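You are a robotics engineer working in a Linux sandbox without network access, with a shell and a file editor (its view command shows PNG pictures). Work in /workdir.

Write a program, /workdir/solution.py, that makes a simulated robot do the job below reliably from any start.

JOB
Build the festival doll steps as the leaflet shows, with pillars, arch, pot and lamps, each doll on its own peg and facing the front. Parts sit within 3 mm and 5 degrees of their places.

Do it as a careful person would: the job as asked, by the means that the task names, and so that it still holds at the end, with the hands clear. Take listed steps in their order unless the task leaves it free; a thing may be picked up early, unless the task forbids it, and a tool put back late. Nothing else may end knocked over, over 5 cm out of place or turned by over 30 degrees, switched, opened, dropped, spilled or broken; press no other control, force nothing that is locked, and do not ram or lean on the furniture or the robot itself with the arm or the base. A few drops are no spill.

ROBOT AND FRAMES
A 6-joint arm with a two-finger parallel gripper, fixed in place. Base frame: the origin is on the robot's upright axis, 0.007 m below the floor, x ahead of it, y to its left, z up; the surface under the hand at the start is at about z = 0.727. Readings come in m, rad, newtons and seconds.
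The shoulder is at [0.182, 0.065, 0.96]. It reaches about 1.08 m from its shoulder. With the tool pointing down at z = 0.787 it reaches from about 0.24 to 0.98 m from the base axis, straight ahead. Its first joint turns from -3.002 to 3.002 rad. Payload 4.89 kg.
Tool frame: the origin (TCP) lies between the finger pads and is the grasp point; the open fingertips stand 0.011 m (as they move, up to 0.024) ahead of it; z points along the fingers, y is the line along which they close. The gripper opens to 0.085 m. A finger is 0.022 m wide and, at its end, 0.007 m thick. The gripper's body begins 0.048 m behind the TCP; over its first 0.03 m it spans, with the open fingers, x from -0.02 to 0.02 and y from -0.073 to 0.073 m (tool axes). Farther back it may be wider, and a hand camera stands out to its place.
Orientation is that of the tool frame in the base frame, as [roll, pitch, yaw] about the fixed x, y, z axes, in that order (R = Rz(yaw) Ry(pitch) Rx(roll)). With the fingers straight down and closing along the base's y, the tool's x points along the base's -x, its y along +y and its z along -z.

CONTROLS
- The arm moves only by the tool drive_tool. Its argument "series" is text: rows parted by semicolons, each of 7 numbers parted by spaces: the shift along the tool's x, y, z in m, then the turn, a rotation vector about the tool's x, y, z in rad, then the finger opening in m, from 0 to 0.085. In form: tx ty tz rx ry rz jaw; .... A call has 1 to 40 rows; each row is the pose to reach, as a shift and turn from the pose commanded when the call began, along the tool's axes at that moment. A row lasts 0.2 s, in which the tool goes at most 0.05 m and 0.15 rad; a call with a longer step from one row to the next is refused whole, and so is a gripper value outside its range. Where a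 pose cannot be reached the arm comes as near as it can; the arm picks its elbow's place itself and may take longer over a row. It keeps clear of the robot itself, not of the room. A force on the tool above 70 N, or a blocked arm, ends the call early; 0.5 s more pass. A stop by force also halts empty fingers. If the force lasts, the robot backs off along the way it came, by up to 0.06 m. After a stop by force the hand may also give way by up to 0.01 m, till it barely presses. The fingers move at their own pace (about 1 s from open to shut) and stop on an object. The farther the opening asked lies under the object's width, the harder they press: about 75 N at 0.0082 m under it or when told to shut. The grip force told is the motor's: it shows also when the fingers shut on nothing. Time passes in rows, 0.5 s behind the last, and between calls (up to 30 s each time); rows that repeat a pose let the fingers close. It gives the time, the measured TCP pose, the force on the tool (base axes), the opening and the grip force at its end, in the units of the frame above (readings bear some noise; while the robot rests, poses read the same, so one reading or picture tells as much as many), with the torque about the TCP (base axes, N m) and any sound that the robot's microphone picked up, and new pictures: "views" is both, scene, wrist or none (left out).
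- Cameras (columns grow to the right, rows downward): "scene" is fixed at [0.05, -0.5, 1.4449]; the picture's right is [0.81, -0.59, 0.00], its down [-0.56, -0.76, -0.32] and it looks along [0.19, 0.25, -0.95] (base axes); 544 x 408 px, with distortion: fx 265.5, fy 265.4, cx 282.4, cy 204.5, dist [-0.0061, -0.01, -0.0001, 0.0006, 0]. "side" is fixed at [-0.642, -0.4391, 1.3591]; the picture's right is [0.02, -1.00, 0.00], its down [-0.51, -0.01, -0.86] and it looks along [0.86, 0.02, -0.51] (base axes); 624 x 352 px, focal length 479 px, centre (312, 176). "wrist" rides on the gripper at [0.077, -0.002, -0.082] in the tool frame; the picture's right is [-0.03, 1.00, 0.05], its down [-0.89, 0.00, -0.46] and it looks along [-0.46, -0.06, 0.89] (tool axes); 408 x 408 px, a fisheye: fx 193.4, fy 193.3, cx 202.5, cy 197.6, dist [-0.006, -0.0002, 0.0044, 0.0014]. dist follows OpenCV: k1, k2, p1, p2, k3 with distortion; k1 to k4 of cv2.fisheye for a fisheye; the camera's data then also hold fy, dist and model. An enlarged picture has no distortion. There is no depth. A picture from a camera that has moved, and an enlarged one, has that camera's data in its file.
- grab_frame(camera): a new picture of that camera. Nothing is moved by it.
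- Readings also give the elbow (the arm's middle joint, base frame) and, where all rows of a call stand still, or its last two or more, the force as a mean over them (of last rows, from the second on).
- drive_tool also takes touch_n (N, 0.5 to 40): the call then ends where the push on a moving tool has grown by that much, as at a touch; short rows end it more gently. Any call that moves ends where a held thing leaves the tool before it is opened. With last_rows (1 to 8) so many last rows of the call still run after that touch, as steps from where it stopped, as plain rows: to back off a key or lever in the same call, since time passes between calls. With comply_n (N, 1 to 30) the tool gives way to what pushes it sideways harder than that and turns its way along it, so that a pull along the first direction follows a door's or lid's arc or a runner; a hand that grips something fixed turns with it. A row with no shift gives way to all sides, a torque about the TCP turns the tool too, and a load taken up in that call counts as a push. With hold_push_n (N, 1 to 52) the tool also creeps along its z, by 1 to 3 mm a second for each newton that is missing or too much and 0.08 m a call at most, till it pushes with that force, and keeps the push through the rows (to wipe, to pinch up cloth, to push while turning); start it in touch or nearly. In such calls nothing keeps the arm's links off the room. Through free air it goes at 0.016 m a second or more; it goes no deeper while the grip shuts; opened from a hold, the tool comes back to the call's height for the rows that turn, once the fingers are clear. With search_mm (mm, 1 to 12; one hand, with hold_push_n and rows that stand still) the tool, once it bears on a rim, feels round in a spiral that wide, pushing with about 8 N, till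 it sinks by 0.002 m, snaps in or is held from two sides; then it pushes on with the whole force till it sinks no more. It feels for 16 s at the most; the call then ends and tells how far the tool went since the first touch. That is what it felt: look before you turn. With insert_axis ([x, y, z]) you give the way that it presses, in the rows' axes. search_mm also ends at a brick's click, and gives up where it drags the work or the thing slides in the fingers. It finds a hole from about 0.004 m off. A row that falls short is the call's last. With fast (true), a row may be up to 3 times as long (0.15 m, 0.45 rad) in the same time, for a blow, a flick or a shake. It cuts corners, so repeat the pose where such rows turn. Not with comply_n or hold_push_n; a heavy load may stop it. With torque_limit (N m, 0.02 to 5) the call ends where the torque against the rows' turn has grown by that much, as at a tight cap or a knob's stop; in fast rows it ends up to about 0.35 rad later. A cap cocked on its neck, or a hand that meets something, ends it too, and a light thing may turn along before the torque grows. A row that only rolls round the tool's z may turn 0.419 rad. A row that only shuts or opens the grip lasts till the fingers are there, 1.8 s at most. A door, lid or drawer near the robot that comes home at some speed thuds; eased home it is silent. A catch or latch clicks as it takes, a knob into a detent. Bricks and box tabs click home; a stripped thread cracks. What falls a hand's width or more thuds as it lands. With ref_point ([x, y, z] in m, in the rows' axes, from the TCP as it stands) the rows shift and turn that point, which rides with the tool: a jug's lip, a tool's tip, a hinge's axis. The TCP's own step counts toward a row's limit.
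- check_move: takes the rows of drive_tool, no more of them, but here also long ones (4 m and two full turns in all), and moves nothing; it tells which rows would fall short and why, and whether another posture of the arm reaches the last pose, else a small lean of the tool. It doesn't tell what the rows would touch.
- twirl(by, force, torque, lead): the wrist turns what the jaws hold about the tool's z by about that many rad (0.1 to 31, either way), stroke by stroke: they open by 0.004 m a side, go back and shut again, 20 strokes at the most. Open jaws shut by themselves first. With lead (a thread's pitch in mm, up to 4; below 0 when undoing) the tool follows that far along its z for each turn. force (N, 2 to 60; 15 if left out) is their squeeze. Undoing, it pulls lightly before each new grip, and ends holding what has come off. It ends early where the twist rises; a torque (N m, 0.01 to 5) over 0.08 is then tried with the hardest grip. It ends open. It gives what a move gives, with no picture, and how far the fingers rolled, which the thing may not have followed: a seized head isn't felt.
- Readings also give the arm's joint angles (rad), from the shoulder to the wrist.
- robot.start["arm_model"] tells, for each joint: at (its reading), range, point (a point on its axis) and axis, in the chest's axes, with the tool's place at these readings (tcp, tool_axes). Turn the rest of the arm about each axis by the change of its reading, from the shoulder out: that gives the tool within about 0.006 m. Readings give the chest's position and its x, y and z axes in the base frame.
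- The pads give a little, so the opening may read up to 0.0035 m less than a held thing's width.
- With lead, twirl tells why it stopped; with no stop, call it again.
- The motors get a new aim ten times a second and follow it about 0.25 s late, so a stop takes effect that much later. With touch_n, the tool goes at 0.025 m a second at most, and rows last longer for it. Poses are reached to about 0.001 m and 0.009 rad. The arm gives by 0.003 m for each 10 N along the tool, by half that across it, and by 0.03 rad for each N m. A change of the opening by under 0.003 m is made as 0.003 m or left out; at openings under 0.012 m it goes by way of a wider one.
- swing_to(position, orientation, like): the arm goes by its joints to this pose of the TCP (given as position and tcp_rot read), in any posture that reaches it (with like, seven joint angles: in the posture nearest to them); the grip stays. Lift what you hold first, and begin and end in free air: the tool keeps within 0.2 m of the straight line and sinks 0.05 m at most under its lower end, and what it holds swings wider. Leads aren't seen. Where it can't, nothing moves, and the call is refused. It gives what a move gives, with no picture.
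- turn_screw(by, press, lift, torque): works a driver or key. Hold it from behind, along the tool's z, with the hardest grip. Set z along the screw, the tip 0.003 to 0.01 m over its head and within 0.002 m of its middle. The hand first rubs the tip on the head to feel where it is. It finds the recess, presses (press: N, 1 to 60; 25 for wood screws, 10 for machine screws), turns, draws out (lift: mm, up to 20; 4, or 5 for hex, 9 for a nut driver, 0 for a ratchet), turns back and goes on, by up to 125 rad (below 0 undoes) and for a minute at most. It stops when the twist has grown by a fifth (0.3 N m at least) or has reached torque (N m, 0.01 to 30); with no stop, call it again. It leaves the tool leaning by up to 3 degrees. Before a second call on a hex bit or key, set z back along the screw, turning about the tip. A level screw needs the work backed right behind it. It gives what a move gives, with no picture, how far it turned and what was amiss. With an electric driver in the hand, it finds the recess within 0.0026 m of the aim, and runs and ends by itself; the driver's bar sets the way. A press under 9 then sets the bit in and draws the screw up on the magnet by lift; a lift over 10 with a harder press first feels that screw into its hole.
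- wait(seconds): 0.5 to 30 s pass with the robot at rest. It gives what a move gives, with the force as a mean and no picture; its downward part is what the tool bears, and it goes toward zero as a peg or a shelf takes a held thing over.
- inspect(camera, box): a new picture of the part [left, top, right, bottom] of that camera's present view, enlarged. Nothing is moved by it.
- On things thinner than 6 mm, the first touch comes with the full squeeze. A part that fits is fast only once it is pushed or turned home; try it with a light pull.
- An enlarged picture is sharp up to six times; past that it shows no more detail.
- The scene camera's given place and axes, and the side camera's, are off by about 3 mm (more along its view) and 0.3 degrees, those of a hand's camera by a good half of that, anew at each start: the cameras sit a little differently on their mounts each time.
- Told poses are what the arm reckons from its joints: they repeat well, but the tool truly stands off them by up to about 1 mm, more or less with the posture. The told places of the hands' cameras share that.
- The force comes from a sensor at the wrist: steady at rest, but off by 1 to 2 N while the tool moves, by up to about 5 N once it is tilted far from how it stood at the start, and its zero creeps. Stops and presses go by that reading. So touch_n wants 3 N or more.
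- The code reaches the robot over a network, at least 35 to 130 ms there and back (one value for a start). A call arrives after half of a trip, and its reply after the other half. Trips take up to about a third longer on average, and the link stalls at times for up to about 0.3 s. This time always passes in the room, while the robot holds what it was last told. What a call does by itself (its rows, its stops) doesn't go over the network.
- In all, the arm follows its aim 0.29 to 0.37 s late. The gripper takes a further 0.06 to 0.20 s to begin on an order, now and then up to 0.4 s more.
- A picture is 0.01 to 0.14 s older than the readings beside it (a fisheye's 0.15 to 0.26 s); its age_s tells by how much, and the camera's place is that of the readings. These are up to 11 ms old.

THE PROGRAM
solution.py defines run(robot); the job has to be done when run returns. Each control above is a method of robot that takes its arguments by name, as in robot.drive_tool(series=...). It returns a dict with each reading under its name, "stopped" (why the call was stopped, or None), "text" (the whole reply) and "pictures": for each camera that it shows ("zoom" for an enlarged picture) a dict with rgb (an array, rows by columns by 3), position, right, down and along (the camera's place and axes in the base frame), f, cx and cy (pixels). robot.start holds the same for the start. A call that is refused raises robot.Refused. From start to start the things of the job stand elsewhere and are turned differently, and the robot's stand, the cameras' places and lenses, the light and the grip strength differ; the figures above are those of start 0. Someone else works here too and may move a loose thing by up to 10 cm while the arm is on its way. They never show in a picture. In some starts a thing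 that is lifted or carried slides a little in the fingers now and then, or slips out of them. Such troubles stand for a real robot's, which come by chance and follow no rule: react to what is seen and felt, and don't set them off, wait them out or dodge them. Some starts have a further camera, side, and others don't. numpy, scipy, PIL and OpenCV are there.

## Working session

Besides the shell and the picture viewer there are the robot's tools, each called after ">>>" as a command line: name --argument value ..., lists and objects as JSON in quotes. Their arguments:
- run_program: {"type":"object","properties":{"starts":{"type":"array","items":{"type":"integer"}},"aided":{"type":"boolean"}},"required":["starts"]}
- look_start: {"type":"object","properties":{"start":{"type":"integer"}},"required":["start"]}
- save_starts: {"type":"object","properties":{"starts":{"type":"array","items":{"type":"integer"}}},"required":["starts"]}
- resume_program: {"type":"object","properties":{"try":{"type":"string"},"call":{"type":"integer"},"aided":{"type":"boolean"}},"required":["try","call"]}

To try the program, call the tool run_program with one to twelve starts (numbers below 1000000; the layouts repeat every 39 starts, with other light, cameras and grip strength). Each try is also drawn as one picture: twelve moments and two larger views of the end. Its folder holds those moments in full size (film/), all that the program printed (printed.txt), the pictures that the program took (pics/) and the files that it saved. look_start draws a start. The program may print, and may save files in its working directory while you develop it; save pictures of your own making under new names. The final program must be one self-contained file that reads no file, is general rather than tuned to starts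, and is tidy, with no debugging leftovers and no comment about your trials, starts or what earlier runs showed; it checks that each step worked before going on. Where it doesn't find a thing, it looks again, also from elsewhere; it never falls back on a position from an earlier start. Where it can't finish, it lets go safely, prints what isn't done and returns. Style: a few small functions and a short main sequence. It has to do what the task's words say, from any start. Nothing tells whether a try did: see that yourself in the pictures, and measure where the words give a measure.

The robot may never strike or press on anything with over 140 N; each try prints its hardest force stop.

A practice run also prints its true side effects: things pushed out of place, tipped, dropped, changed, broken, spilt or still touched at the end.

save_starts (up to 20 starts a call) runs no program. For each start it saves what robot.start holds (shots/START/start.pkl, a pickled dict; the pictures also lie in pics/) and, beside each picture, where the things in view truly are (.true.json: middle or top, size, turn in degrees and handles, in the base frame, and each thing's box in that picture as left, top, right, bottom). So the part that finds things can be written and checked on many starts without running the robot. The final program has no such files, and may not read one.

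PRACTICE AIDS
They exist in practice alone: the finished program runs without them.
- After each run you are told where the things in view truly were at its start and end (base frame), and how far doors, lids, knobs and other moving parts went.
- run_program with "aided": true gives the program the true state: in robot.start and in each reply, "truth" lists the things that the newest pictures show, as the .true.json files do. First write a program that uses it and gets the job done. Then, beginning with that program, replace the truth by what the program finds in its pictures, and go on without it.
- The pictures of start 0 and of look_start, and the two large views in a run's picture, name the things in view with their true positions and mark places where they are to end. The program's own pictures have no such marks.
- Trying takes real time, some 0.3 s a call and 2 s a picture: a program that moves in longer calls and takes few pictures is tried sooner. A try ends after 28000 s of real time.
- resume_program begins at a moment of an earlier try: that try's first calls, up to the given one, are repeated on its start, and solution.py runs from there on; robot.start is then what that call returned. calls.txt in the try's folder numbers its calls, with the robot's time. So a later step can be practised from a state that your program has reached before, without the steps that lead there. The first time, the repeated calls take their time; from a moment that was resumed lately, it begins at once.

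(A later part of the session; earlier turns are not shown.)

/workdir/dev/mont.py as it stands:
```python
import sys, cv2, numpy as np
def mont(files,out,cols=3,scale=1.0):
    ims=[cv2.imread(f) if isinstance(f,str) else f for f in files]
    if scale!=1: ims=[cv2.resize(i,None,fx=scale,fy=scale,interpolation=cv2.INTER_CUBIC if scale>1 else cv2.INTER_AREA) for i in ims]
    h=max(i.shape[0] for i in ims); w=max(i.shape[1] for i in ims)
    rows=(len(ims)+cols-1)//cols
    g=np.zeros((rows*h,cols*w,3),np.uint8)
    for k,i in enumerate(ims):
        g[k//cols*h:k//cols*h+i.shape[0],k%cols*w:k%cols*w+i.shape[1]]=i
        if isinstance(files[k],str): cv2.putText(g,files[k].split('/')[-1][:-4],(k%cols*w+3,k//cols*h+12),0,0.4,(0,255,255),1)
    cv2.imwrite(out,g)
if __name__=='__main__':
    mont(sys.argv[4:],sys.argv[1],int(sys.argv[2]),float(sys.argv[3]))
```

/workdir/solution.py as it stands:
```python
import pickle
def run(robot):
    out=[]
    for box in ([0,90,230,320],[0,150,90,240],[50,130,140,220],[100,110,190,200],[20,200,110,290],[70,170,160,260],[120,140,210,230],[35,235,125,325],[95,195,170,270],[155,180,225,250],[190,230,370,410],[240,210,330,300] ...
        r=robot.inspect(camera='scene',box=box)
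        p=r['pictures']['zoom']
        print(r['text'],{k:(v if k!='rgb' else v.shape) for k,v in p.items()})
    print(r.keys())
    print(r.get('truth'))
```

View /workdir/v/a.png

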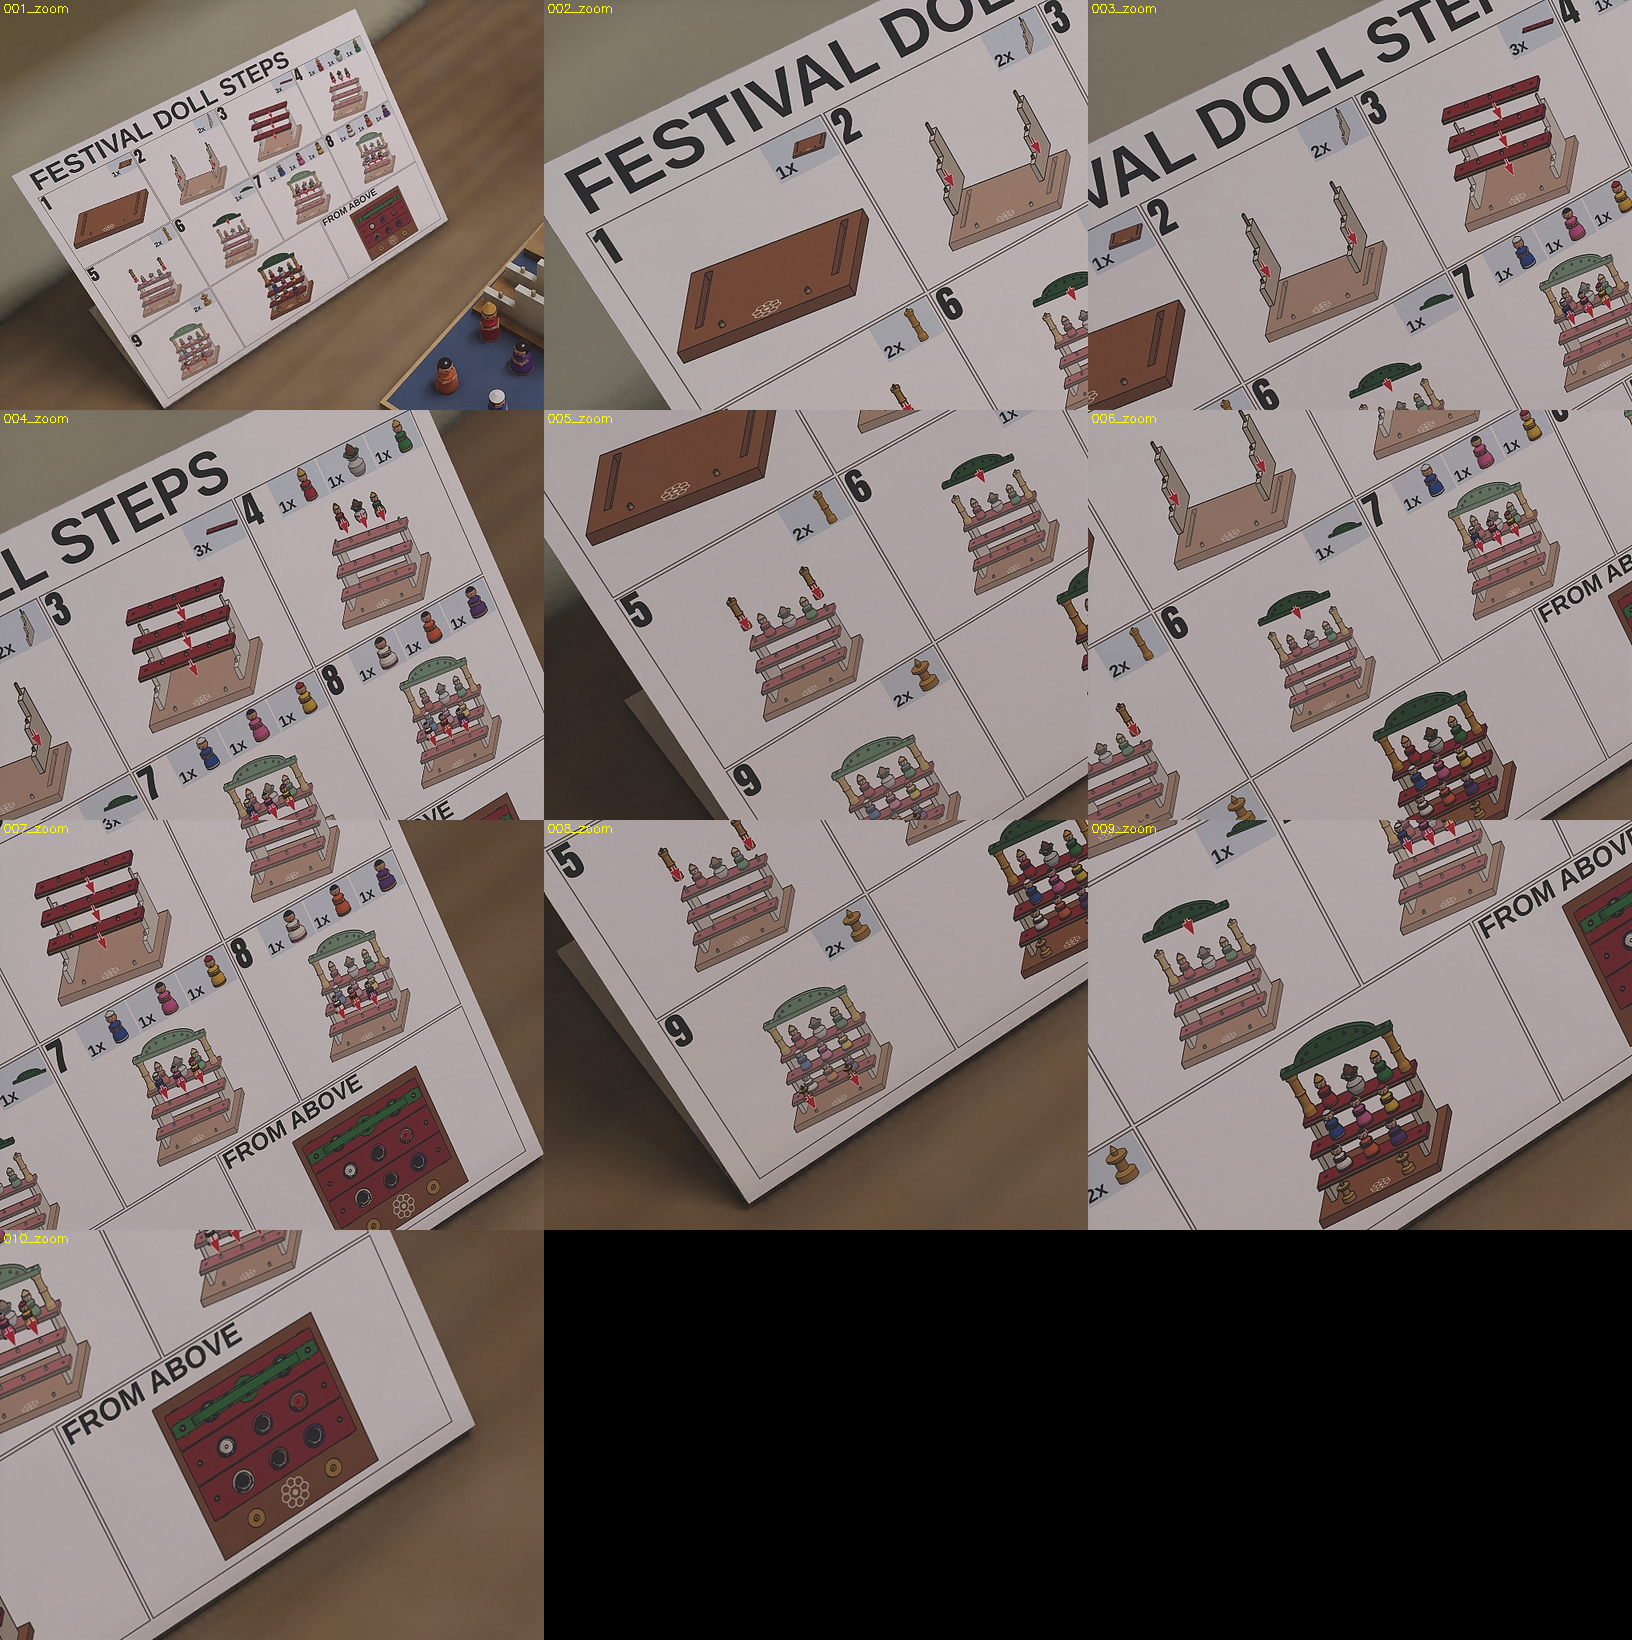

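```bash
cd /workdir; cat > dev/base.py <<'E'
import numpy as np, cv2, pickle, json
from scipy.spatial.transform import Rotation as Rot

def down(yaw, lean=0.0):
    """Tool pointing down, camera side (tool x) toward heading yaw; lean tips the tool z toward -x"""
    c,s=np.cos(yaw),np.sin(yaw)
    R=np.array([[c,s,0],[s,-c,0],[0,0,-1.]])
    return R@Rot.from_rotvec([0,-lean,0]).as_matrix()

def project(p,X):
    X=np.atleast_2d(X)-p['position']
    x,y,z=X@p['right'],X@p['down'],X@p['along']
    if p.get('model')=='fisheye':
        r=np.hypot(x,y)+1e-12; t=np.arctan2(r,z); k=p['dist']
        s=t*(1+k[0]*t**2+k[1]*t**4+k[2]*t**6+k[3]*t**8)/r
        u,v=x*s,y*s
    else: u,v=x/z,y/z
    return np.stack([p['cx']+p['f']*u,p['cy']+p.get('fy',p['f'])*v],-1)

class Arm:
    def __init__(s,robot):
        s.r=robot; s.take(robot.start); s.jaw=0.085; s.sync()
        w=robot.start['pictures']['wrist']; s.w=w
        s.cp=s.R.T@(w['position']-s.p); s.cR=s.R.T@np.stack([w['right'],w['down'],w['along']],1)
    def take(s,o):
        s.o=o; s.p=np.array(o['position']); s.R=Rot.from_euler('xyz',o['tcp_rot']).as_matrix(); return o
    def sync(s): s.P=s.p.copy(); s.Q=s.R.copy()
    def cam(s):
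        c=dict(s.w); M=s.R@s.cR
        c.update(position=s.p+s.R@s.cp,right=M[:,0],down=M[:,1],along=M[:,2]); return c
    def go(s,p=None,R=None,jaw=None,step=0.04,hold=0,**kw):
        p=s.P if p is None else np.array(p,float); R=s.Q if R is None else R
        if jaw is not None: s.jaw=jaw
        t=s.Q.T@(p-s.P); w=Rot.from_matrix(s.Q.T@R).as_rotvec()
        n=int(max(1,np.ceil(np.linalg.norm(t)/step),np.ceil(np.linalg.norm(w)/0.14)))
        rows=[[*(t*min(1,i/n)),*(w*min(1,i/n)),s.jaw] for i in range(1,n+1+hold)]
        o=s.take(s.r.drive_tool(series='; '.join(' '.join('%.6f'%v for v in r) for r in rows),**kw))
        if o['stopped']: print('stopped',o['stopped']); s.sync()
        else: s.P,s.Q=p.copy(),R.copy()
        return o
    def zoom(s,X,half=34):
        u=project(s.cam(),X)[0]; u=np.clip(np.round(u),half,408-half)
        return s.r.inspect(camera='wrist',box=[int(u[0]-half),int(u[1]-half),int(u[0]+half),int(u[1]+half)])['pictures']['zoom']
E
cat dev/base.py > solution.py; cat >> solution.py <<'E'
def run(robot):
    a=Arm(robot)
    T=robot.start['truth']; print(T if not isinstance(T,list) else T[0])
    T=T if isinstance(T,list) else T['things']
    def th(n,i=0): return [t for t in T if n in t['name']][i]
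    def look(X,yaw,lean,d,half,at=(0.03,0,)):
        R=down(yaw,lean); X=np.array(X)
        p=X-R@np.array([at[0],at[1],d])
        a.go([a.P[0],a.P[1],1.0]); a.go([p[0],p[1],1.0],R); o=a.go(p,R,hold=2,views='wrist')
        print(np.round((a.p-a.P)*1000,2),np.round(Rot.from_matrix(a.Q.T@a.R).as_rotvec(),4),o['joint angles'],[t['name'] for t in o['truth']])
        for t in o['truth']:
            if not any(t['name']==x['name'] for x in T): print(t)
        a.zoom(X,half)
        return o
    y=np.radians(132)
    o=look(th('plinth')['centre'],y,0,0.16,110,(0.06,0)); print(o['text'])
    look(th('tread',1)['centre'],y,0,0.1,110,(0.05,0))
    look(th('arch')['centre'],y,0.5,0.12,100)
    look(th('side')['centre'],y+1.57,0.7,0.14,90)
    look(th('side')['centre'],y,0,0.14,80,(0.06,0))
    look(th('pillar')['centre'],y+1.57,0.5,0.14,55)
    look(th('white doll')['centre'],y,0.3,0.14,55)
    look(th('yellow doll')['centre'],y+1,0.3,0.14,65)
    look([0.56,-0.07,0.75],y+1,0.3,0.12,55)
E
```

```text
(no output)
```

>>> run_program --starts '[1]' --aided true

```text
start 1: the program ran to its end; ended at 50 s after 36 calls; force stops 0; side effects: none; picture: runs/004_start1/film.png
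truly, at the start (base frame, m): doll steps plinth middle [0.374, -0.338, 0.748], turned 42.0 degrees; white stepped side middle [0.51, -0.246, 0.805], turned 40.0 degrees; white stepped side middle [0.545, -0.216, 0.805], turned 40.0 degrees; red tread middle [0.067, -0.371, 0.751], turned -139.0 degrees; red tread middle [0.136, -0.412, 0.751], turned 36.0 degrees; red tread middle [0.171, -0.487, 0.751], turned 46.0 degrees; gold pillar middle [0.403, -0.129, 0.78], turned -34.0 degrees; gold pillar middle [0.421, -0.07, 0.78], turned -166.0 degrees; green arch middle [0.203, -0.546, 0.757], turned 35.0 degrees; white doll middle [0.656, -0.105, 0.758], turned -176.0 degrees; orange doll middle [0.659, -0.172, 0.761], turned -157.0 degrees; purple doll middle [0.569, -0.175, 0.758], turned 113.0 degrees; blue doll middle [0.614, -0.114, 0.763], turned -126.0 degrees; pink doll middle [0.549, 0.013, 0.762], turned 131.0 degrees; yellow doll middle [0.509, -0.027, 0.763], turned -132.0 degrees; red doll middle [0.595, -0.228, 0.767], turned 176.0 degrees
truly, at the end (base frame, m): doll steps plinth middle [0.374, -0.338, 0.748], turned 42.0 degrees; white stepped side middle [0.51, -0.246, 0.805], turned 40.0 degrees; white stepped side middle [0.545, -0.216, 0.805], turned 40.0 degrees; red tread middle [0.067, -0.371, 0.751], turned -139.0 degrees; red tread middle [0.136, -0.412, 0.751], turned 36.0 degrees; red tread middle [0.171, -0.487, 0.751], turned 46.0 degrees; gold pillar middle [0.403, -0.129, 0.78], turned -34.0 degrees; gold pillar middle [0.421, -0.07, 0.78], turned -166.0 degrees; green arch middle [0.203, -0.546, 0.757], turned 35.0 degrees; white doll middle [0.656, -0.105, 0.758], turned -176.0 degrees; orange doll middle [0.659, -0.172,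 0.761], turned -157.0 degrees; purple doll middle [0.569, -0.175, 0.758], turned 113.0 degrees; blue doll middle [0.614, -0.114, 0.763], turned -126.0 degrees; pink doll middle [0.549, 0.013, 0.762], turned 131.0 degrees; yellow doll middle [0.509, -0.027, 0.763], turned -132.0 degrees; red doll middle [0.595, -0.228, 0.767], turned 176.0 degrees
ld pillar', 'green arch', 'white doll', 'orange doll', 'purple doll', 'blue doll', 'pink doll', 'yellow doll', 'red doll']
[0.28 0.51 0.41] [-0.0027 -0.001   0.0016] [-1.78, 0.215, 0.0, 2.293, 2.817, 1.171, -0.878] ['doll steps plinth', 'white stepped side', 'white stepped side', 'red tread', 'red tread', 'red tread', 'gold pillar', 'gold pillar', 'green arch', 'white doll', 'orange doll', 'purple doll', 'blue doll', 'pink doll', 'yellow doll', 'red doll']
[0.21 0.36 0.1 ] [-0.0008 -0.004  -0.0003] [-1.227, 0.138, 0.0, 2.072, 1.897, 0.93, -2.065] ['doll steps plinth', 'white stepped side', 'white stepped side', 'red tread', 'red tread', 'red tread', 'gold pillar', 'gold pillar', 'green arch', 'white doll', 'orange doll', 'purple doll', 'blue doll', 'pink doll', 'yellow doll', 'red doll']
[-0.55  0.59  0.2 ] [-0.0036  0.     -0.0002] [-0.775, 0.253, 0.0, 1.806, 2.059, 1.567, 0.065] ['doll steps plinth', 'white stepped side', 'white stepped side', 'red tread', 'red tread', 'red tread', 'gold pillar', 'gold pillar', 'green arch', 'white doll', 'orange doll', 'purple doll', 'blue doll', 'pink doll', 'yellow doll', 'red doll']
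[-0.06  0.97  0.66] [0.0028 0.001  0.0041] [-1.225, -0.314, 0.0, 2.463, 1.948, 1.11, -2.0] ['doll steps plinth', 'white stepped side', 'white stepped side', 'red tread', 'red tread', 'red tread', 'gold pillar', 'gold pillar', 'green arch', 'white doll', 'orange doll', 'purple doll', 'blue doll', 'pink doll', 'yellow doll', 'red doll']
[-0.79  0.75  0.49] [ 0.0015 -0.     -0.0002] [-0.326, 0.316, 0.0, 1.972, 2.552, 1.717, 0.492] ['doll steps plinth', 'white stepped side', 'white stepped side', 'red tread', 'red tread', 'red tread', 'gold pillar', 'gold pillar', 'green arch', 'white doll', 'orange doll', 'purple doll', 'blue doll', 'pink doll', 'yellow doll', 'red doll']
[-0.75  0.45  0.89] [-0.0011 -0.      0.0016] [-0.483, -0.094, 0.0, 2.423, 2.571, 1.391, -0.623] ['doll steps plinth', 'white stepped side', 'white stepped side', 'red tread', 'red tread', 'red tread', 'gold pillar', 'gold pillar', 'green arch', 'white doll', 'orange doll', 'purple doll', 'blue doll', 'pink doll', 'yellow doll', 'red doll']
[-0.39  0.1   0.99] [-0.0011 -0.      0.0016] [-0.51, 0.138, 0.0, 2.3, 2.676, 1.386, -0.648] ['doll steps plinth', 'white stepped side', 'white stepped side', 'red tread', 'red tread', 'red tread', 'gold pillar', 'gold pillar', 'green arch', 'white doll', 'orange doll', 'purple doll', 'blue doll', 'pink doll', 'yellow doll', 'red doll']
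```

```bash
cd /workdir; head -c 2500 runs/004_start1/printed.txt; head -8 runs/004_start1/calls.txt | cut -c1-200; python3 dev/mont.py v/a.png 3 1.3 $(ls runs/004_start1/pics/*zoom*.png); cat runs/004_start1/pics/002_zoom.json
```

```text
{'name': 'doll steps plinth', 'centre': [0.374, -0.338, 0.748], 'size': [0.222, 0.199, 0.024], 'yaw': 42.0, 'tilt': 0, 'foot_top_z': [0.736, 0.76]}
[-0.35  0.99  0.7 ] [-0.0026 -0.002  -0.0002] [-1.084, 0.195, 0.0, 1.991, 2.189, 1.569, -0.246] ['doll steps plinth', 'white stepped side', 'white stepped side', 'red tread', 'red tread', 'red tread', 'gold pillar', 'gold pillar', 'green arch', 'white doll', 'orange doll', 'purple doll', 'blue doll', 'pink doll', 'yellow doll', 'red doll']
clock: 4.6
position: [0.4138, -0.3816, 0.9087]
tcp_rot: [3.139, 0.002, 2.304]
ft_force: [-0.2, 0.3, 0.5]
mean force: [0.04, -0.05, 0.02]
torque: [-0.02, -0.04, 0.02]
width: 0.0852
finger_force: 0.1
joint angles: [-1.084, 0.195, 0.0, 1.991, 2.189, 1.569, -0.246]
elbow: [0.105, -0.069, 1.377]
joints allow a turn about the tool's z of: [3.316, -2.793]
chest position: [0.0001, -0.0, 0.9601]
chest axes: [[1.0, 0.0, 0.0], [0.0, 1.0, 0.0], [0.0, 0.0, 1.0]]
[-0.06  0.36  0.3 ] [-0.0016 -0.002  -0.0002] [-1.627, 0.173, 0.0, 2.213, 2.386, 1.569, -0.791] ['doll steps plinth', 'white stepped side', 'white stepped side', 'red tread', 'red tread', 'red tread', 'gold pillar', 'gold pillar', 'green arch', 'white doll', 'orange doll', 'purple doll', 'blue doll', 'pink doll', 'yellow doll', 'red doll']
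[0.28 0.51 0.41] [-0.0027 -0.001   0.0016] [-1.78, 0.215, 0.0, 2.293, 2.817, 1.171, -0.878] ['doll steps plinth', 'white stepped side', 'white stepped side', 'red tread', 'red tread', 'red tread', 'gold pillar', 'gold pillar', 'green arch', 'white doll', 'orange doll', 'purple doll', 'blue doll', 'pink doll', 'yellow doll', 'red doll']
[0.21 0.36 0.1 ] [-0.0008 -0.004  -0.0003] [-1.227, 0.138, 0.0, 2.072, 1.897, 0.93, -2.065] ['doll steps plinth', 'white stepped side', 'white stepped side', 'red tread', 'red tread', 'red tread', 'gold pillar', 'gold pillar', 'green arch', 'white doll', 'orange doll', 'purple doll', 'blue doll', 'pink doll', 'yellow doll', 'red doll']
[-0.55  0.59  0.2 ] [-0.0036  0.     -0.0002] [-0.775, 0.253, 0.0, 1.806, 2.059, 1.567, 0.065] ['doll steps plinth', 'white stepped side', 'white stepped side', 'red tread', 'red tread', 'red tread', 'gold pillar', 'gold pillar', 'green arch', 'white doll', 'orange doll', 'purple doll', 'blue doll', 'pink doll', 'yellow doll', 'red doll']
[-0.06  0.97  0.66] [0.0028 0.001  0.0041] [-1.225, -0.314, 0.0, 2.463, 1.948, 1.11, -2.0] ['doll steps plinth', 'white stepped side', 'white stepped side', 'red tread', 'red tread', 'red tread', '1 0.8 s drive_tool
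2 2.9 s drive_tool
3 4.6 s drive_tool
4 4.7 s inspect
5 6.0 s drive_tool
6 8.1 s drive_tool
7 10.0 s drive_tool
8 10.1 s inspectcat: runs/004_start1/pics/002_zoom.json: No such file or directory
```

View /workdir/v/a.png

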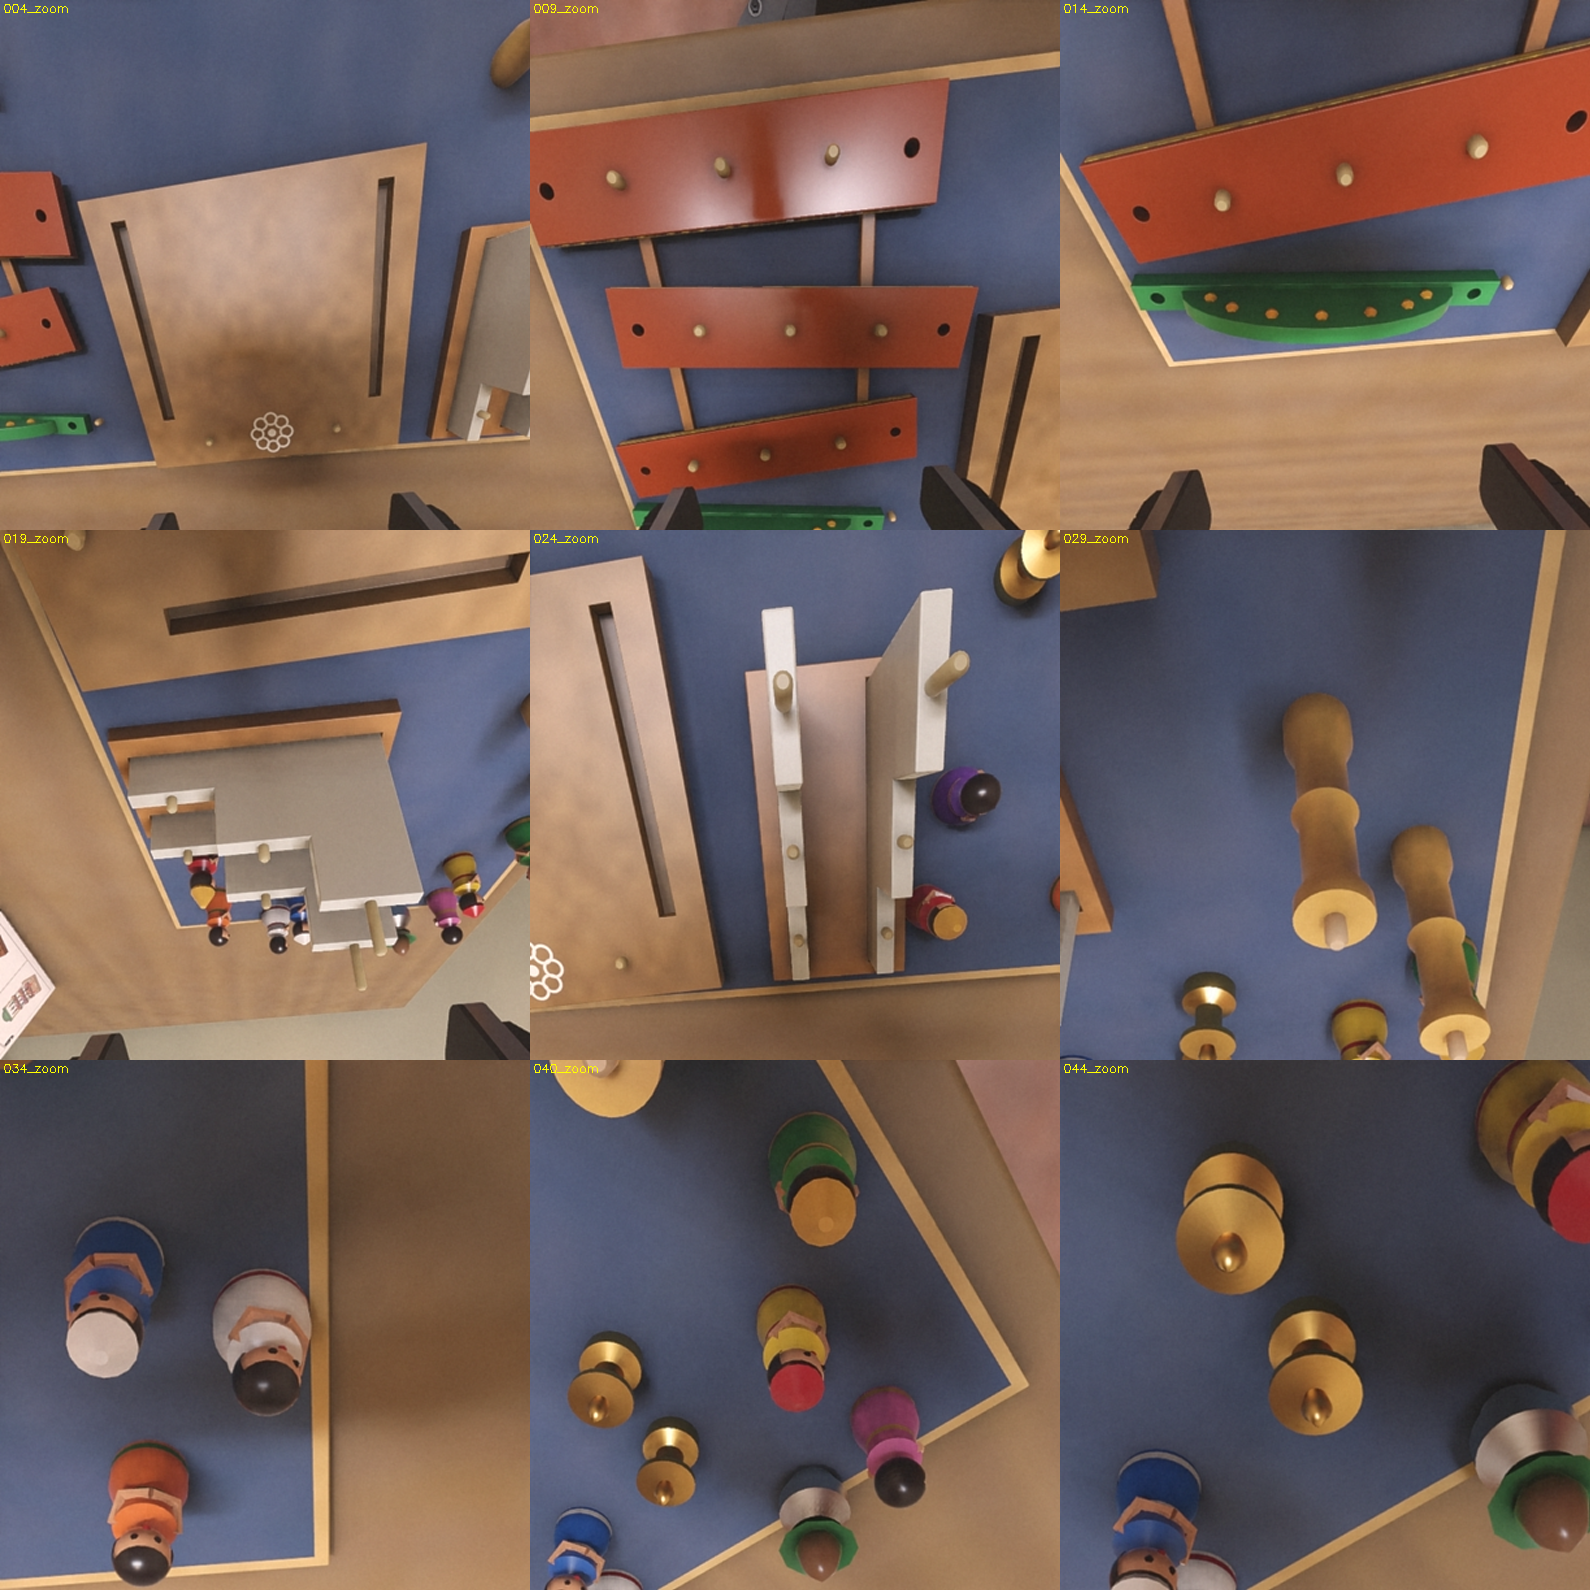

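View /workdir/runs/004_start1/film.png

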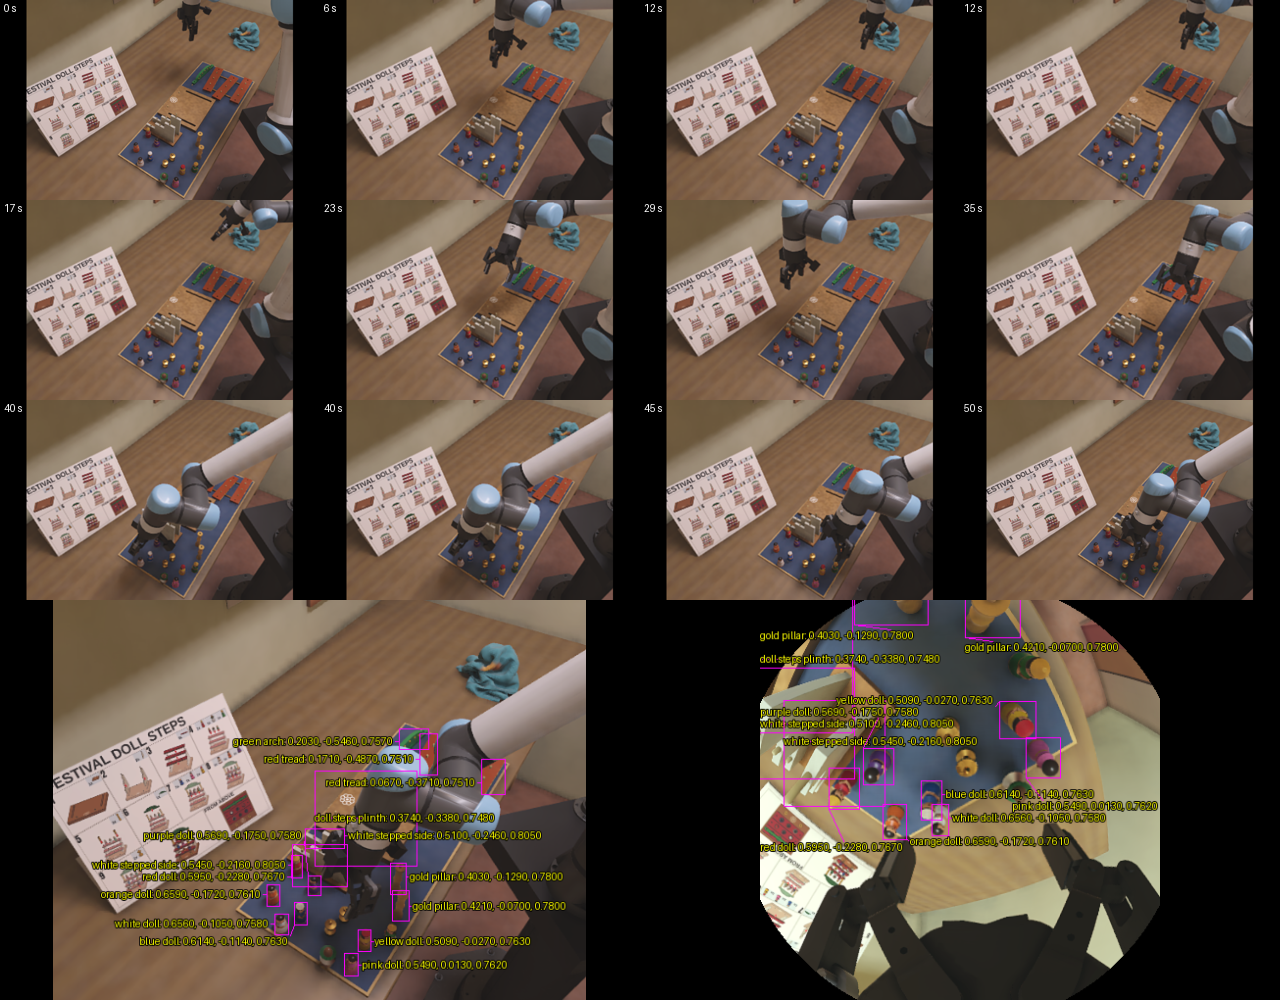

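```bash
cd /workdir; python3 -c "
import pickle, numpy as np, cv2, json
from collections import defaultdict
S=defaultdict(list)
for i in range(40):
    t=json.load(open(f'shots/{i}/pics/000_scene.true.json'))['things']
    k=(t[0]['size'][0]+t[0]['size'][1]+t[3]['size'][0]+t[8]['size'][0])/(0.23+0.206+0.21+0.207)
    for x in t:
        S[x['name']].append([*(np.array(x['size'])/k*1000),x['tilt'],(x['foot_top_z'][0]-t[0]['foot_top_z'][0])*1000, np.hypot(x['centre'][0]-0.06,x['centre'][1])*1000])
    print(i,'%.3f'%k,t[0]['foot_top_z'][0],'pl',t[0]['yaw'],'sides',t[1]['yaw'],t[2]['yaw'],'%.0f'%(1000*np.linalg.norm(np.subtract(t[1]['centre'],t[2]['centre']))),'treads',[x['yaw'] for x in t[3:6]],'arch',t[8]['yaw'])
np.set_printoptions(precision=1,suppress=True,linewidth=200)
for n,v in S.items():
    v=np.array(v); print(n,len(v),v.mean(0)[:3],v.min(0),v.max(0))
"
```

```text
0 0.971 0.735 pl -137.0 sides 41.0 41.0 46 treads [34.0, 38.0, 38.0] arch -160.0
1 0.967 0.736 pl 42.0 sides 40.0 40.0 46 treads [-139.0, 36.0, 46.0] arch 35.0
2 1.011 0.726 pl -143.0 sides 45.0 45.0 49 treads [45.0, 46.0, 54.0] arch -140.0
3 1.040 0.726 pl -126.0 sides 48.0 48.0 50 treads [51.0, 53.0, 60.0] arch 69.0
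4 1.012 0.738 pl -109.0 sides 86.0 86.0 48 treads [86.0, 86.0, -92.0] arch 71.0
5 1.015 0.726 pl -133.0 sides 50.0 50.0 48 treads [71.0, 50.0, 50.0] arch -127.0
6 1.011 0.726 pl -137.0 sides 39.0 39.0 48 treads [47.0, 55.0, 47.0] arch 57.0
7 0.967 0.735 pl -124.0 sides 52.0 52.0 47 treads [46.0, 46.0, 34.0] arch 52.0
8 0.992 0.723 pl -148.0 sides 50.0 50.0 48 treads [-130.0, 49.0, 50.0] arch 71.0
9 0.984 0.72 pl -135.0 sides 43.0 43.0 47 treads [46.0, 49.0, 39.0] arch 61.0
10 0.987 0.737 pl -151.0 sides 47.0 47.0 47 treads [47.0, -129.0, 49.0] arch 47.0
11 1.040 0.722 pl -139.0 sides 44.0 44.0 50 treads [-149.0, 38.0, -133.0] arch 35.0
12 1.035 0.736 pl -126.0 sides 48.0 48.0 50 treads [57.0, 51.0, 59.0] arch 48.0
13 1.029 0.736 pl -127.0 sides 44.0 44.0 49 treads [44.0, 47.0, 48.0] arch 42.0
14 0.987 0.735 pl -119.0 sides 46.0 46.0 47 treads [49.0, 46.0, 46.0] arch 62.0
15 1.014 0.735 pl -144.0 sides 50.0 50.0 48 treads [67.0, 53.0, 65.0] arch 50.0
16 1.025 0.727 pl -87.0 sides 87.0 87.0 49 treads [87.0, 89.0, 95.0] arch 82.0
17 0.982 0.721 pl -134.0 sides 42.0 42.0 47 treads [-149.0, 41.0, 42.0] arch -161.0
18 1.029 0.738 pl -135.0 sides 43.0 43.0 49 treads [52.0, -138.0, -125.0] arch 43.0
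19 1.029 0.727 pl -148.0 sides 49.0 49.0 49 treads [46.0, 46.0, 45.0] arch -147.0
20 1.006 0.73 pl -147.0 sides 40.0 40.0 48 treads [41.0, 40.0, -148.0] arch -175.0
21 0.978 0.729 pl -139.0 sides 47.0 47.0 47 treads [-115.0, 39.0, 34.0] arch -123.0
22 0.987 0.728 pl -137.0 sides 39.0 39.0 48 treads [45.0, 35.0, 32.0] arch 21.0
23 1.001 0.737 pl -134.0 sides 45.0 45.0 48 treads [29.0, 38.0, 42.0] arch -106.0
24 1.026 0.72 pl -141.0 sides 52.0 52.0 49 treads [54.0, 53.0, 52.0] arch 52.0
25 0.985 0.722 pl -144.0 sides 45.0 45.0 48 treads [44.0, -139.0, -150.0] arch 31.0
26 1.020 0.722 pl -144.0 sides 40.0 40.0 48 treads [57.0, 45.0, 51.0] arch 55.0
27 1.004 0.725 pl -142.0 sides 40.0 40.0 48 treads [42.0, 40.0, -149.0] arch 25.0
28 0.987 0.723 pl -136.0 sides 47.0 47.0 47 treads [50.0, -126.0, -131.0] arch 71.0
29 1.026 0.729 pl -144.0 sides 45.0 45.0 49 treads [47.0, 44.0, -135.0] arch 29.0
30 0.967 0.736 pl -144.0 sides 42.0 42.0 47 treads [49.0, 52.0, 35.0] arch 42.0
31 1.011 0.726 pl -90.0 sides 84.0 84.0 48 treads [82.0, 87.0, 84.0] arch -78.0
32 0.979 0.737 pl -125.0 sides 49.0 49.0 48 treads [51.0, 61.0, 64.0] arch 49.0
33 1.011 0.72 pl -136.0 sides 49.0 49.0 48 treads [49.0, 52.0, 49.0] arch -129.0
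34 1.001 0.721 pl -143.0 sides 43.0 43.0 48 treads [45.0, 43.0, 36.0] arch -138.0
35 0.973 0.722 pl -45.0 sides 49.0 49.0 46 treads [54.0, 52.0, 49.0] arch -109.0
36 1.015 0.722 pl -150.0 sides 41.0 41.0 49 treads [35.0, 40.0, 44.0] arch 22.0
37 0.996 0.732 pl -86.0 sides 86.0 86.0 47 treads [86.0, 87.0, -97.0] arch 101.0
38 0.978 0.73 pl -139.0 sides 53.0 53.0 46 treads [47.0, 45.0, 38.0] arch -142.0
39 0.971 0.735 pl -137.0 sides 41.0 41.0 46 treads [34.0, 38.0, 38.0] arch -160.0
doll steps plinth 40 [229.8 205.8  24.9] [229.3 205.5  24.4   0.    0.  367.7] [230.3 206.4  25.3   0.    0.  552.4]
white stepped side 80 [  9.6 143.7 143.7] [  9.1 143.1 143.1   0.    0.  445.4] [ 10.1 144.3 144.3   0.    0.  629.3]
red tread 120 [210.7  45.9  17.2] [210.   45.5  16.7   0.   -4.  304.5] [210.9  46.5  17.6   6.    8.  646.2]
gold pillar 80 [21.  21.  92.9] [ 20.6  20.6  92.3   0.    0.  272.8] [ 21.5  21.5  93.3   0.    0.  468.6]
green arch 40 [206.8  17.2  44.1] [206.3  16.7  43.5   0.    0.  494.7] [207.2  17.6  44.6   0.    0.  698.2]
white doll 38 [28.7 28.7 46.9] [ 28.3  28.3  46.5   0.    0.  351.4] [ 29.2  29.2  47.4   0.    0.  705.3]
orange doll 40 [26.7 26.7 52.6] [ 26.3  26.3  52.2   0.    0.  325. ] [ 27.3  27.3  53.2   0.    0.  729. ]
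purple doll 40 [28.7 28.7 46.9] [ 28.3  28.3  46.5   0.    0.  399.4] [ 29.2  29.2  47.4   0.    0.  701.4]
blue doll 40 [24.9 24.9 57. ] [ 24.4  24.4  56.5   0.    0.  307.7] [ 25.3  25.3  57.5   0.    0.  700.7]
pink doll 40 [26.7 26.7 54.6] [ 26.3  26.3  54.1   0.    0.  330.6] [ 27.3  27.3  55.    0.    0.  695.6]
yellow doll 40 [24.9 24.9 57. ] [ 24.4  24.4  56.5   0.    0.  347.5] [ 25.3  25.3  57.5   0.    0.  680. ]
red doll 40 [24.9 24.9 64.6] [ 24.4  24.4  64.1   0.    0.  314.7] [ 25.3  25.3  65.1   0.    0.  692.1]
silver toy pot 2 [30.2 30.2 58.5] [ 30.2  30.2  58.5   0.    0.  503.3] [ 30.3  30.3  58.6   0.    0.  535.4]
```

```bash
cd /workdir; cat > dev/ortho0.py <<'E'
import pickle, numpy as np, cv2, json, sys
sys.path.insert(0,'dev')
from mont import mont
def proj(p,X):
    X=X-p['position']; c=np.stack([X@p['right'],X@p['down'],X@p['along']],-1)
    K=np.array([[p['f'],0,p['cx']],[0,p.get('fy',p['f']),p['cy']],[0,0,1]])
    return cv2.projectPoints(c.reshape(-1,1,3),np.zeros(3),np.zeros(3),K,np.array(p.get('dist',[0]*5),float))[0].reshape(*X.shape[:-1],2)
ims=[]
for i in range(39):
    s=pickle.load(open(f'shots/{i}/start.pkl','rb'))
    t=json.load(open(f'shots/{i}/pics/000_scene.true.json'))['things']
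    y=np.radians(t[1]['yaw']); ex=np.array([np.cos(y),np.sin(y),0]); ey=np.array([-np.sin(y),np.cos(y),0])
    o=(np.array(t[1]['centre'])+t[2]['centre'])/2; o[2]=t[0]['foot_top_z'][0]+0.01
    u,v=np.meshgrid(np.arange(0.32,-0.7,-0.0025),np.arange(-0.17,0.33,0.0025))
    X=o+u[...,None]*ex+v[...,None]*ey
    p=s['pictures']['scene']; m=proj(p,X).astype(np.float32)
    im=cv2.remap(p['rgb'],m,None,cv2.INTER_LINEAR)[...,::-1].copy()
    cv2.putText(im,str(i),(3,15),0,0.6,(0,255,255),2); ims.append(im)
    print(i,p['f'],p.get('model'),s['pictures']['wrist']['f'],s['pictures']['wrist'].get('model'),s['pictures']['wrist']['rgb'].shape,end=' | ')
mont(ims,'v/a.png',4)
E
python3 dev/ortho0.py
```

```text
0 265.5 radial 193.4 fisheye (408, 408, 3) | 1 488.0 radial 192.1 fisheye (408, 408, 3) | 2 498.2 radial 198.8 fisheye (408, 408, 3) | 3 430.8 radial 202.5 fisheye (408, 408, 3) | 4 417.3 radial 187.1 fisheye (408, 408, 3) | 5 458.8 radial 196.6 fisheye (408, 408, 3) | 6 547.7 radial 191.7 fisheye (408, 408, 3) | 7 474.4 radial 197.4 fisheye (408, 408, 3) | 8 389.0 radial 212.4 fisheye (408, 408, 3) | 9 441.4 radial 187.8 fisheye (408, 408, 3) | 10 435.6 radial 194.4 fisheye (408, 408, 3) | 11 414.7 radial 191.3 fisheye (408, 408, 3) | 12 460.2 radial 200.2 fisheye (408, 408, 3) | 13 449.4 radial 205.6 fisheye (408, 408, 3) | 14 482.2 radial 203.7 fisheye (408, 408, 3) | 15 461.9 radial 206.6 fisheye (408, 408, 3) | 16 547.7 radial 187.5 fisheye (408, 408, 3) | 17 418.5 radial 197.3 fisheye (408, 408, 3) | 18 477.5 radial 207.9 fisheye (408, 408, 3) | 19 466.2 radial 189.7 fisheye (408, 408, 3) | 20 459.8 radial 188.2 fisheye (408, 408, 3) | 21 422.2 radial 182.0 fisheye (408, 408, 3) | 22 453.7 radial 179.7 fisheye (408, 408, 3) | 23 491.7 radial 185.8 fisheye (408, 408, 3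) | 24 419.7 radial 187.9 fisheye (408, 408, 3) | 25 558.7 radial 203.2 fisheye (408, 408, 3) | 26 416.1 radial 195.2 fisheye (408, 408, 3) | 27 547.7 radial 195.9 fisheye (408, 408, 3) | 28 477.1 radial 196.6 fisheye (408, 408, 3) | 29 487.5 radial 191.8 fisheye (408, 408, 3) | 30 511.2 radial 193.3 fisheye (408, 408, 3) | 31 491.9 radial 192.1 fisheye (408, 408, 3) | 32 481.9 radial 191.5 fisheye (408, 408, 3) | 33 436.2 radial 192.3 fisheye (408, 408, 3) | 34 404.0 radial 203.1 fisheye (408, 408, 3) | 35 455.2 radial 192.8 fisheye (408, 408, 3) | 36 509.7 radial 190.3 fisheye (408, 408, 3) | 37 435.0 radial 184.4 fisheye (408, 408, 3) | 38 396.7 radial 204.3 fisheye (408, 408, 3) | 
```

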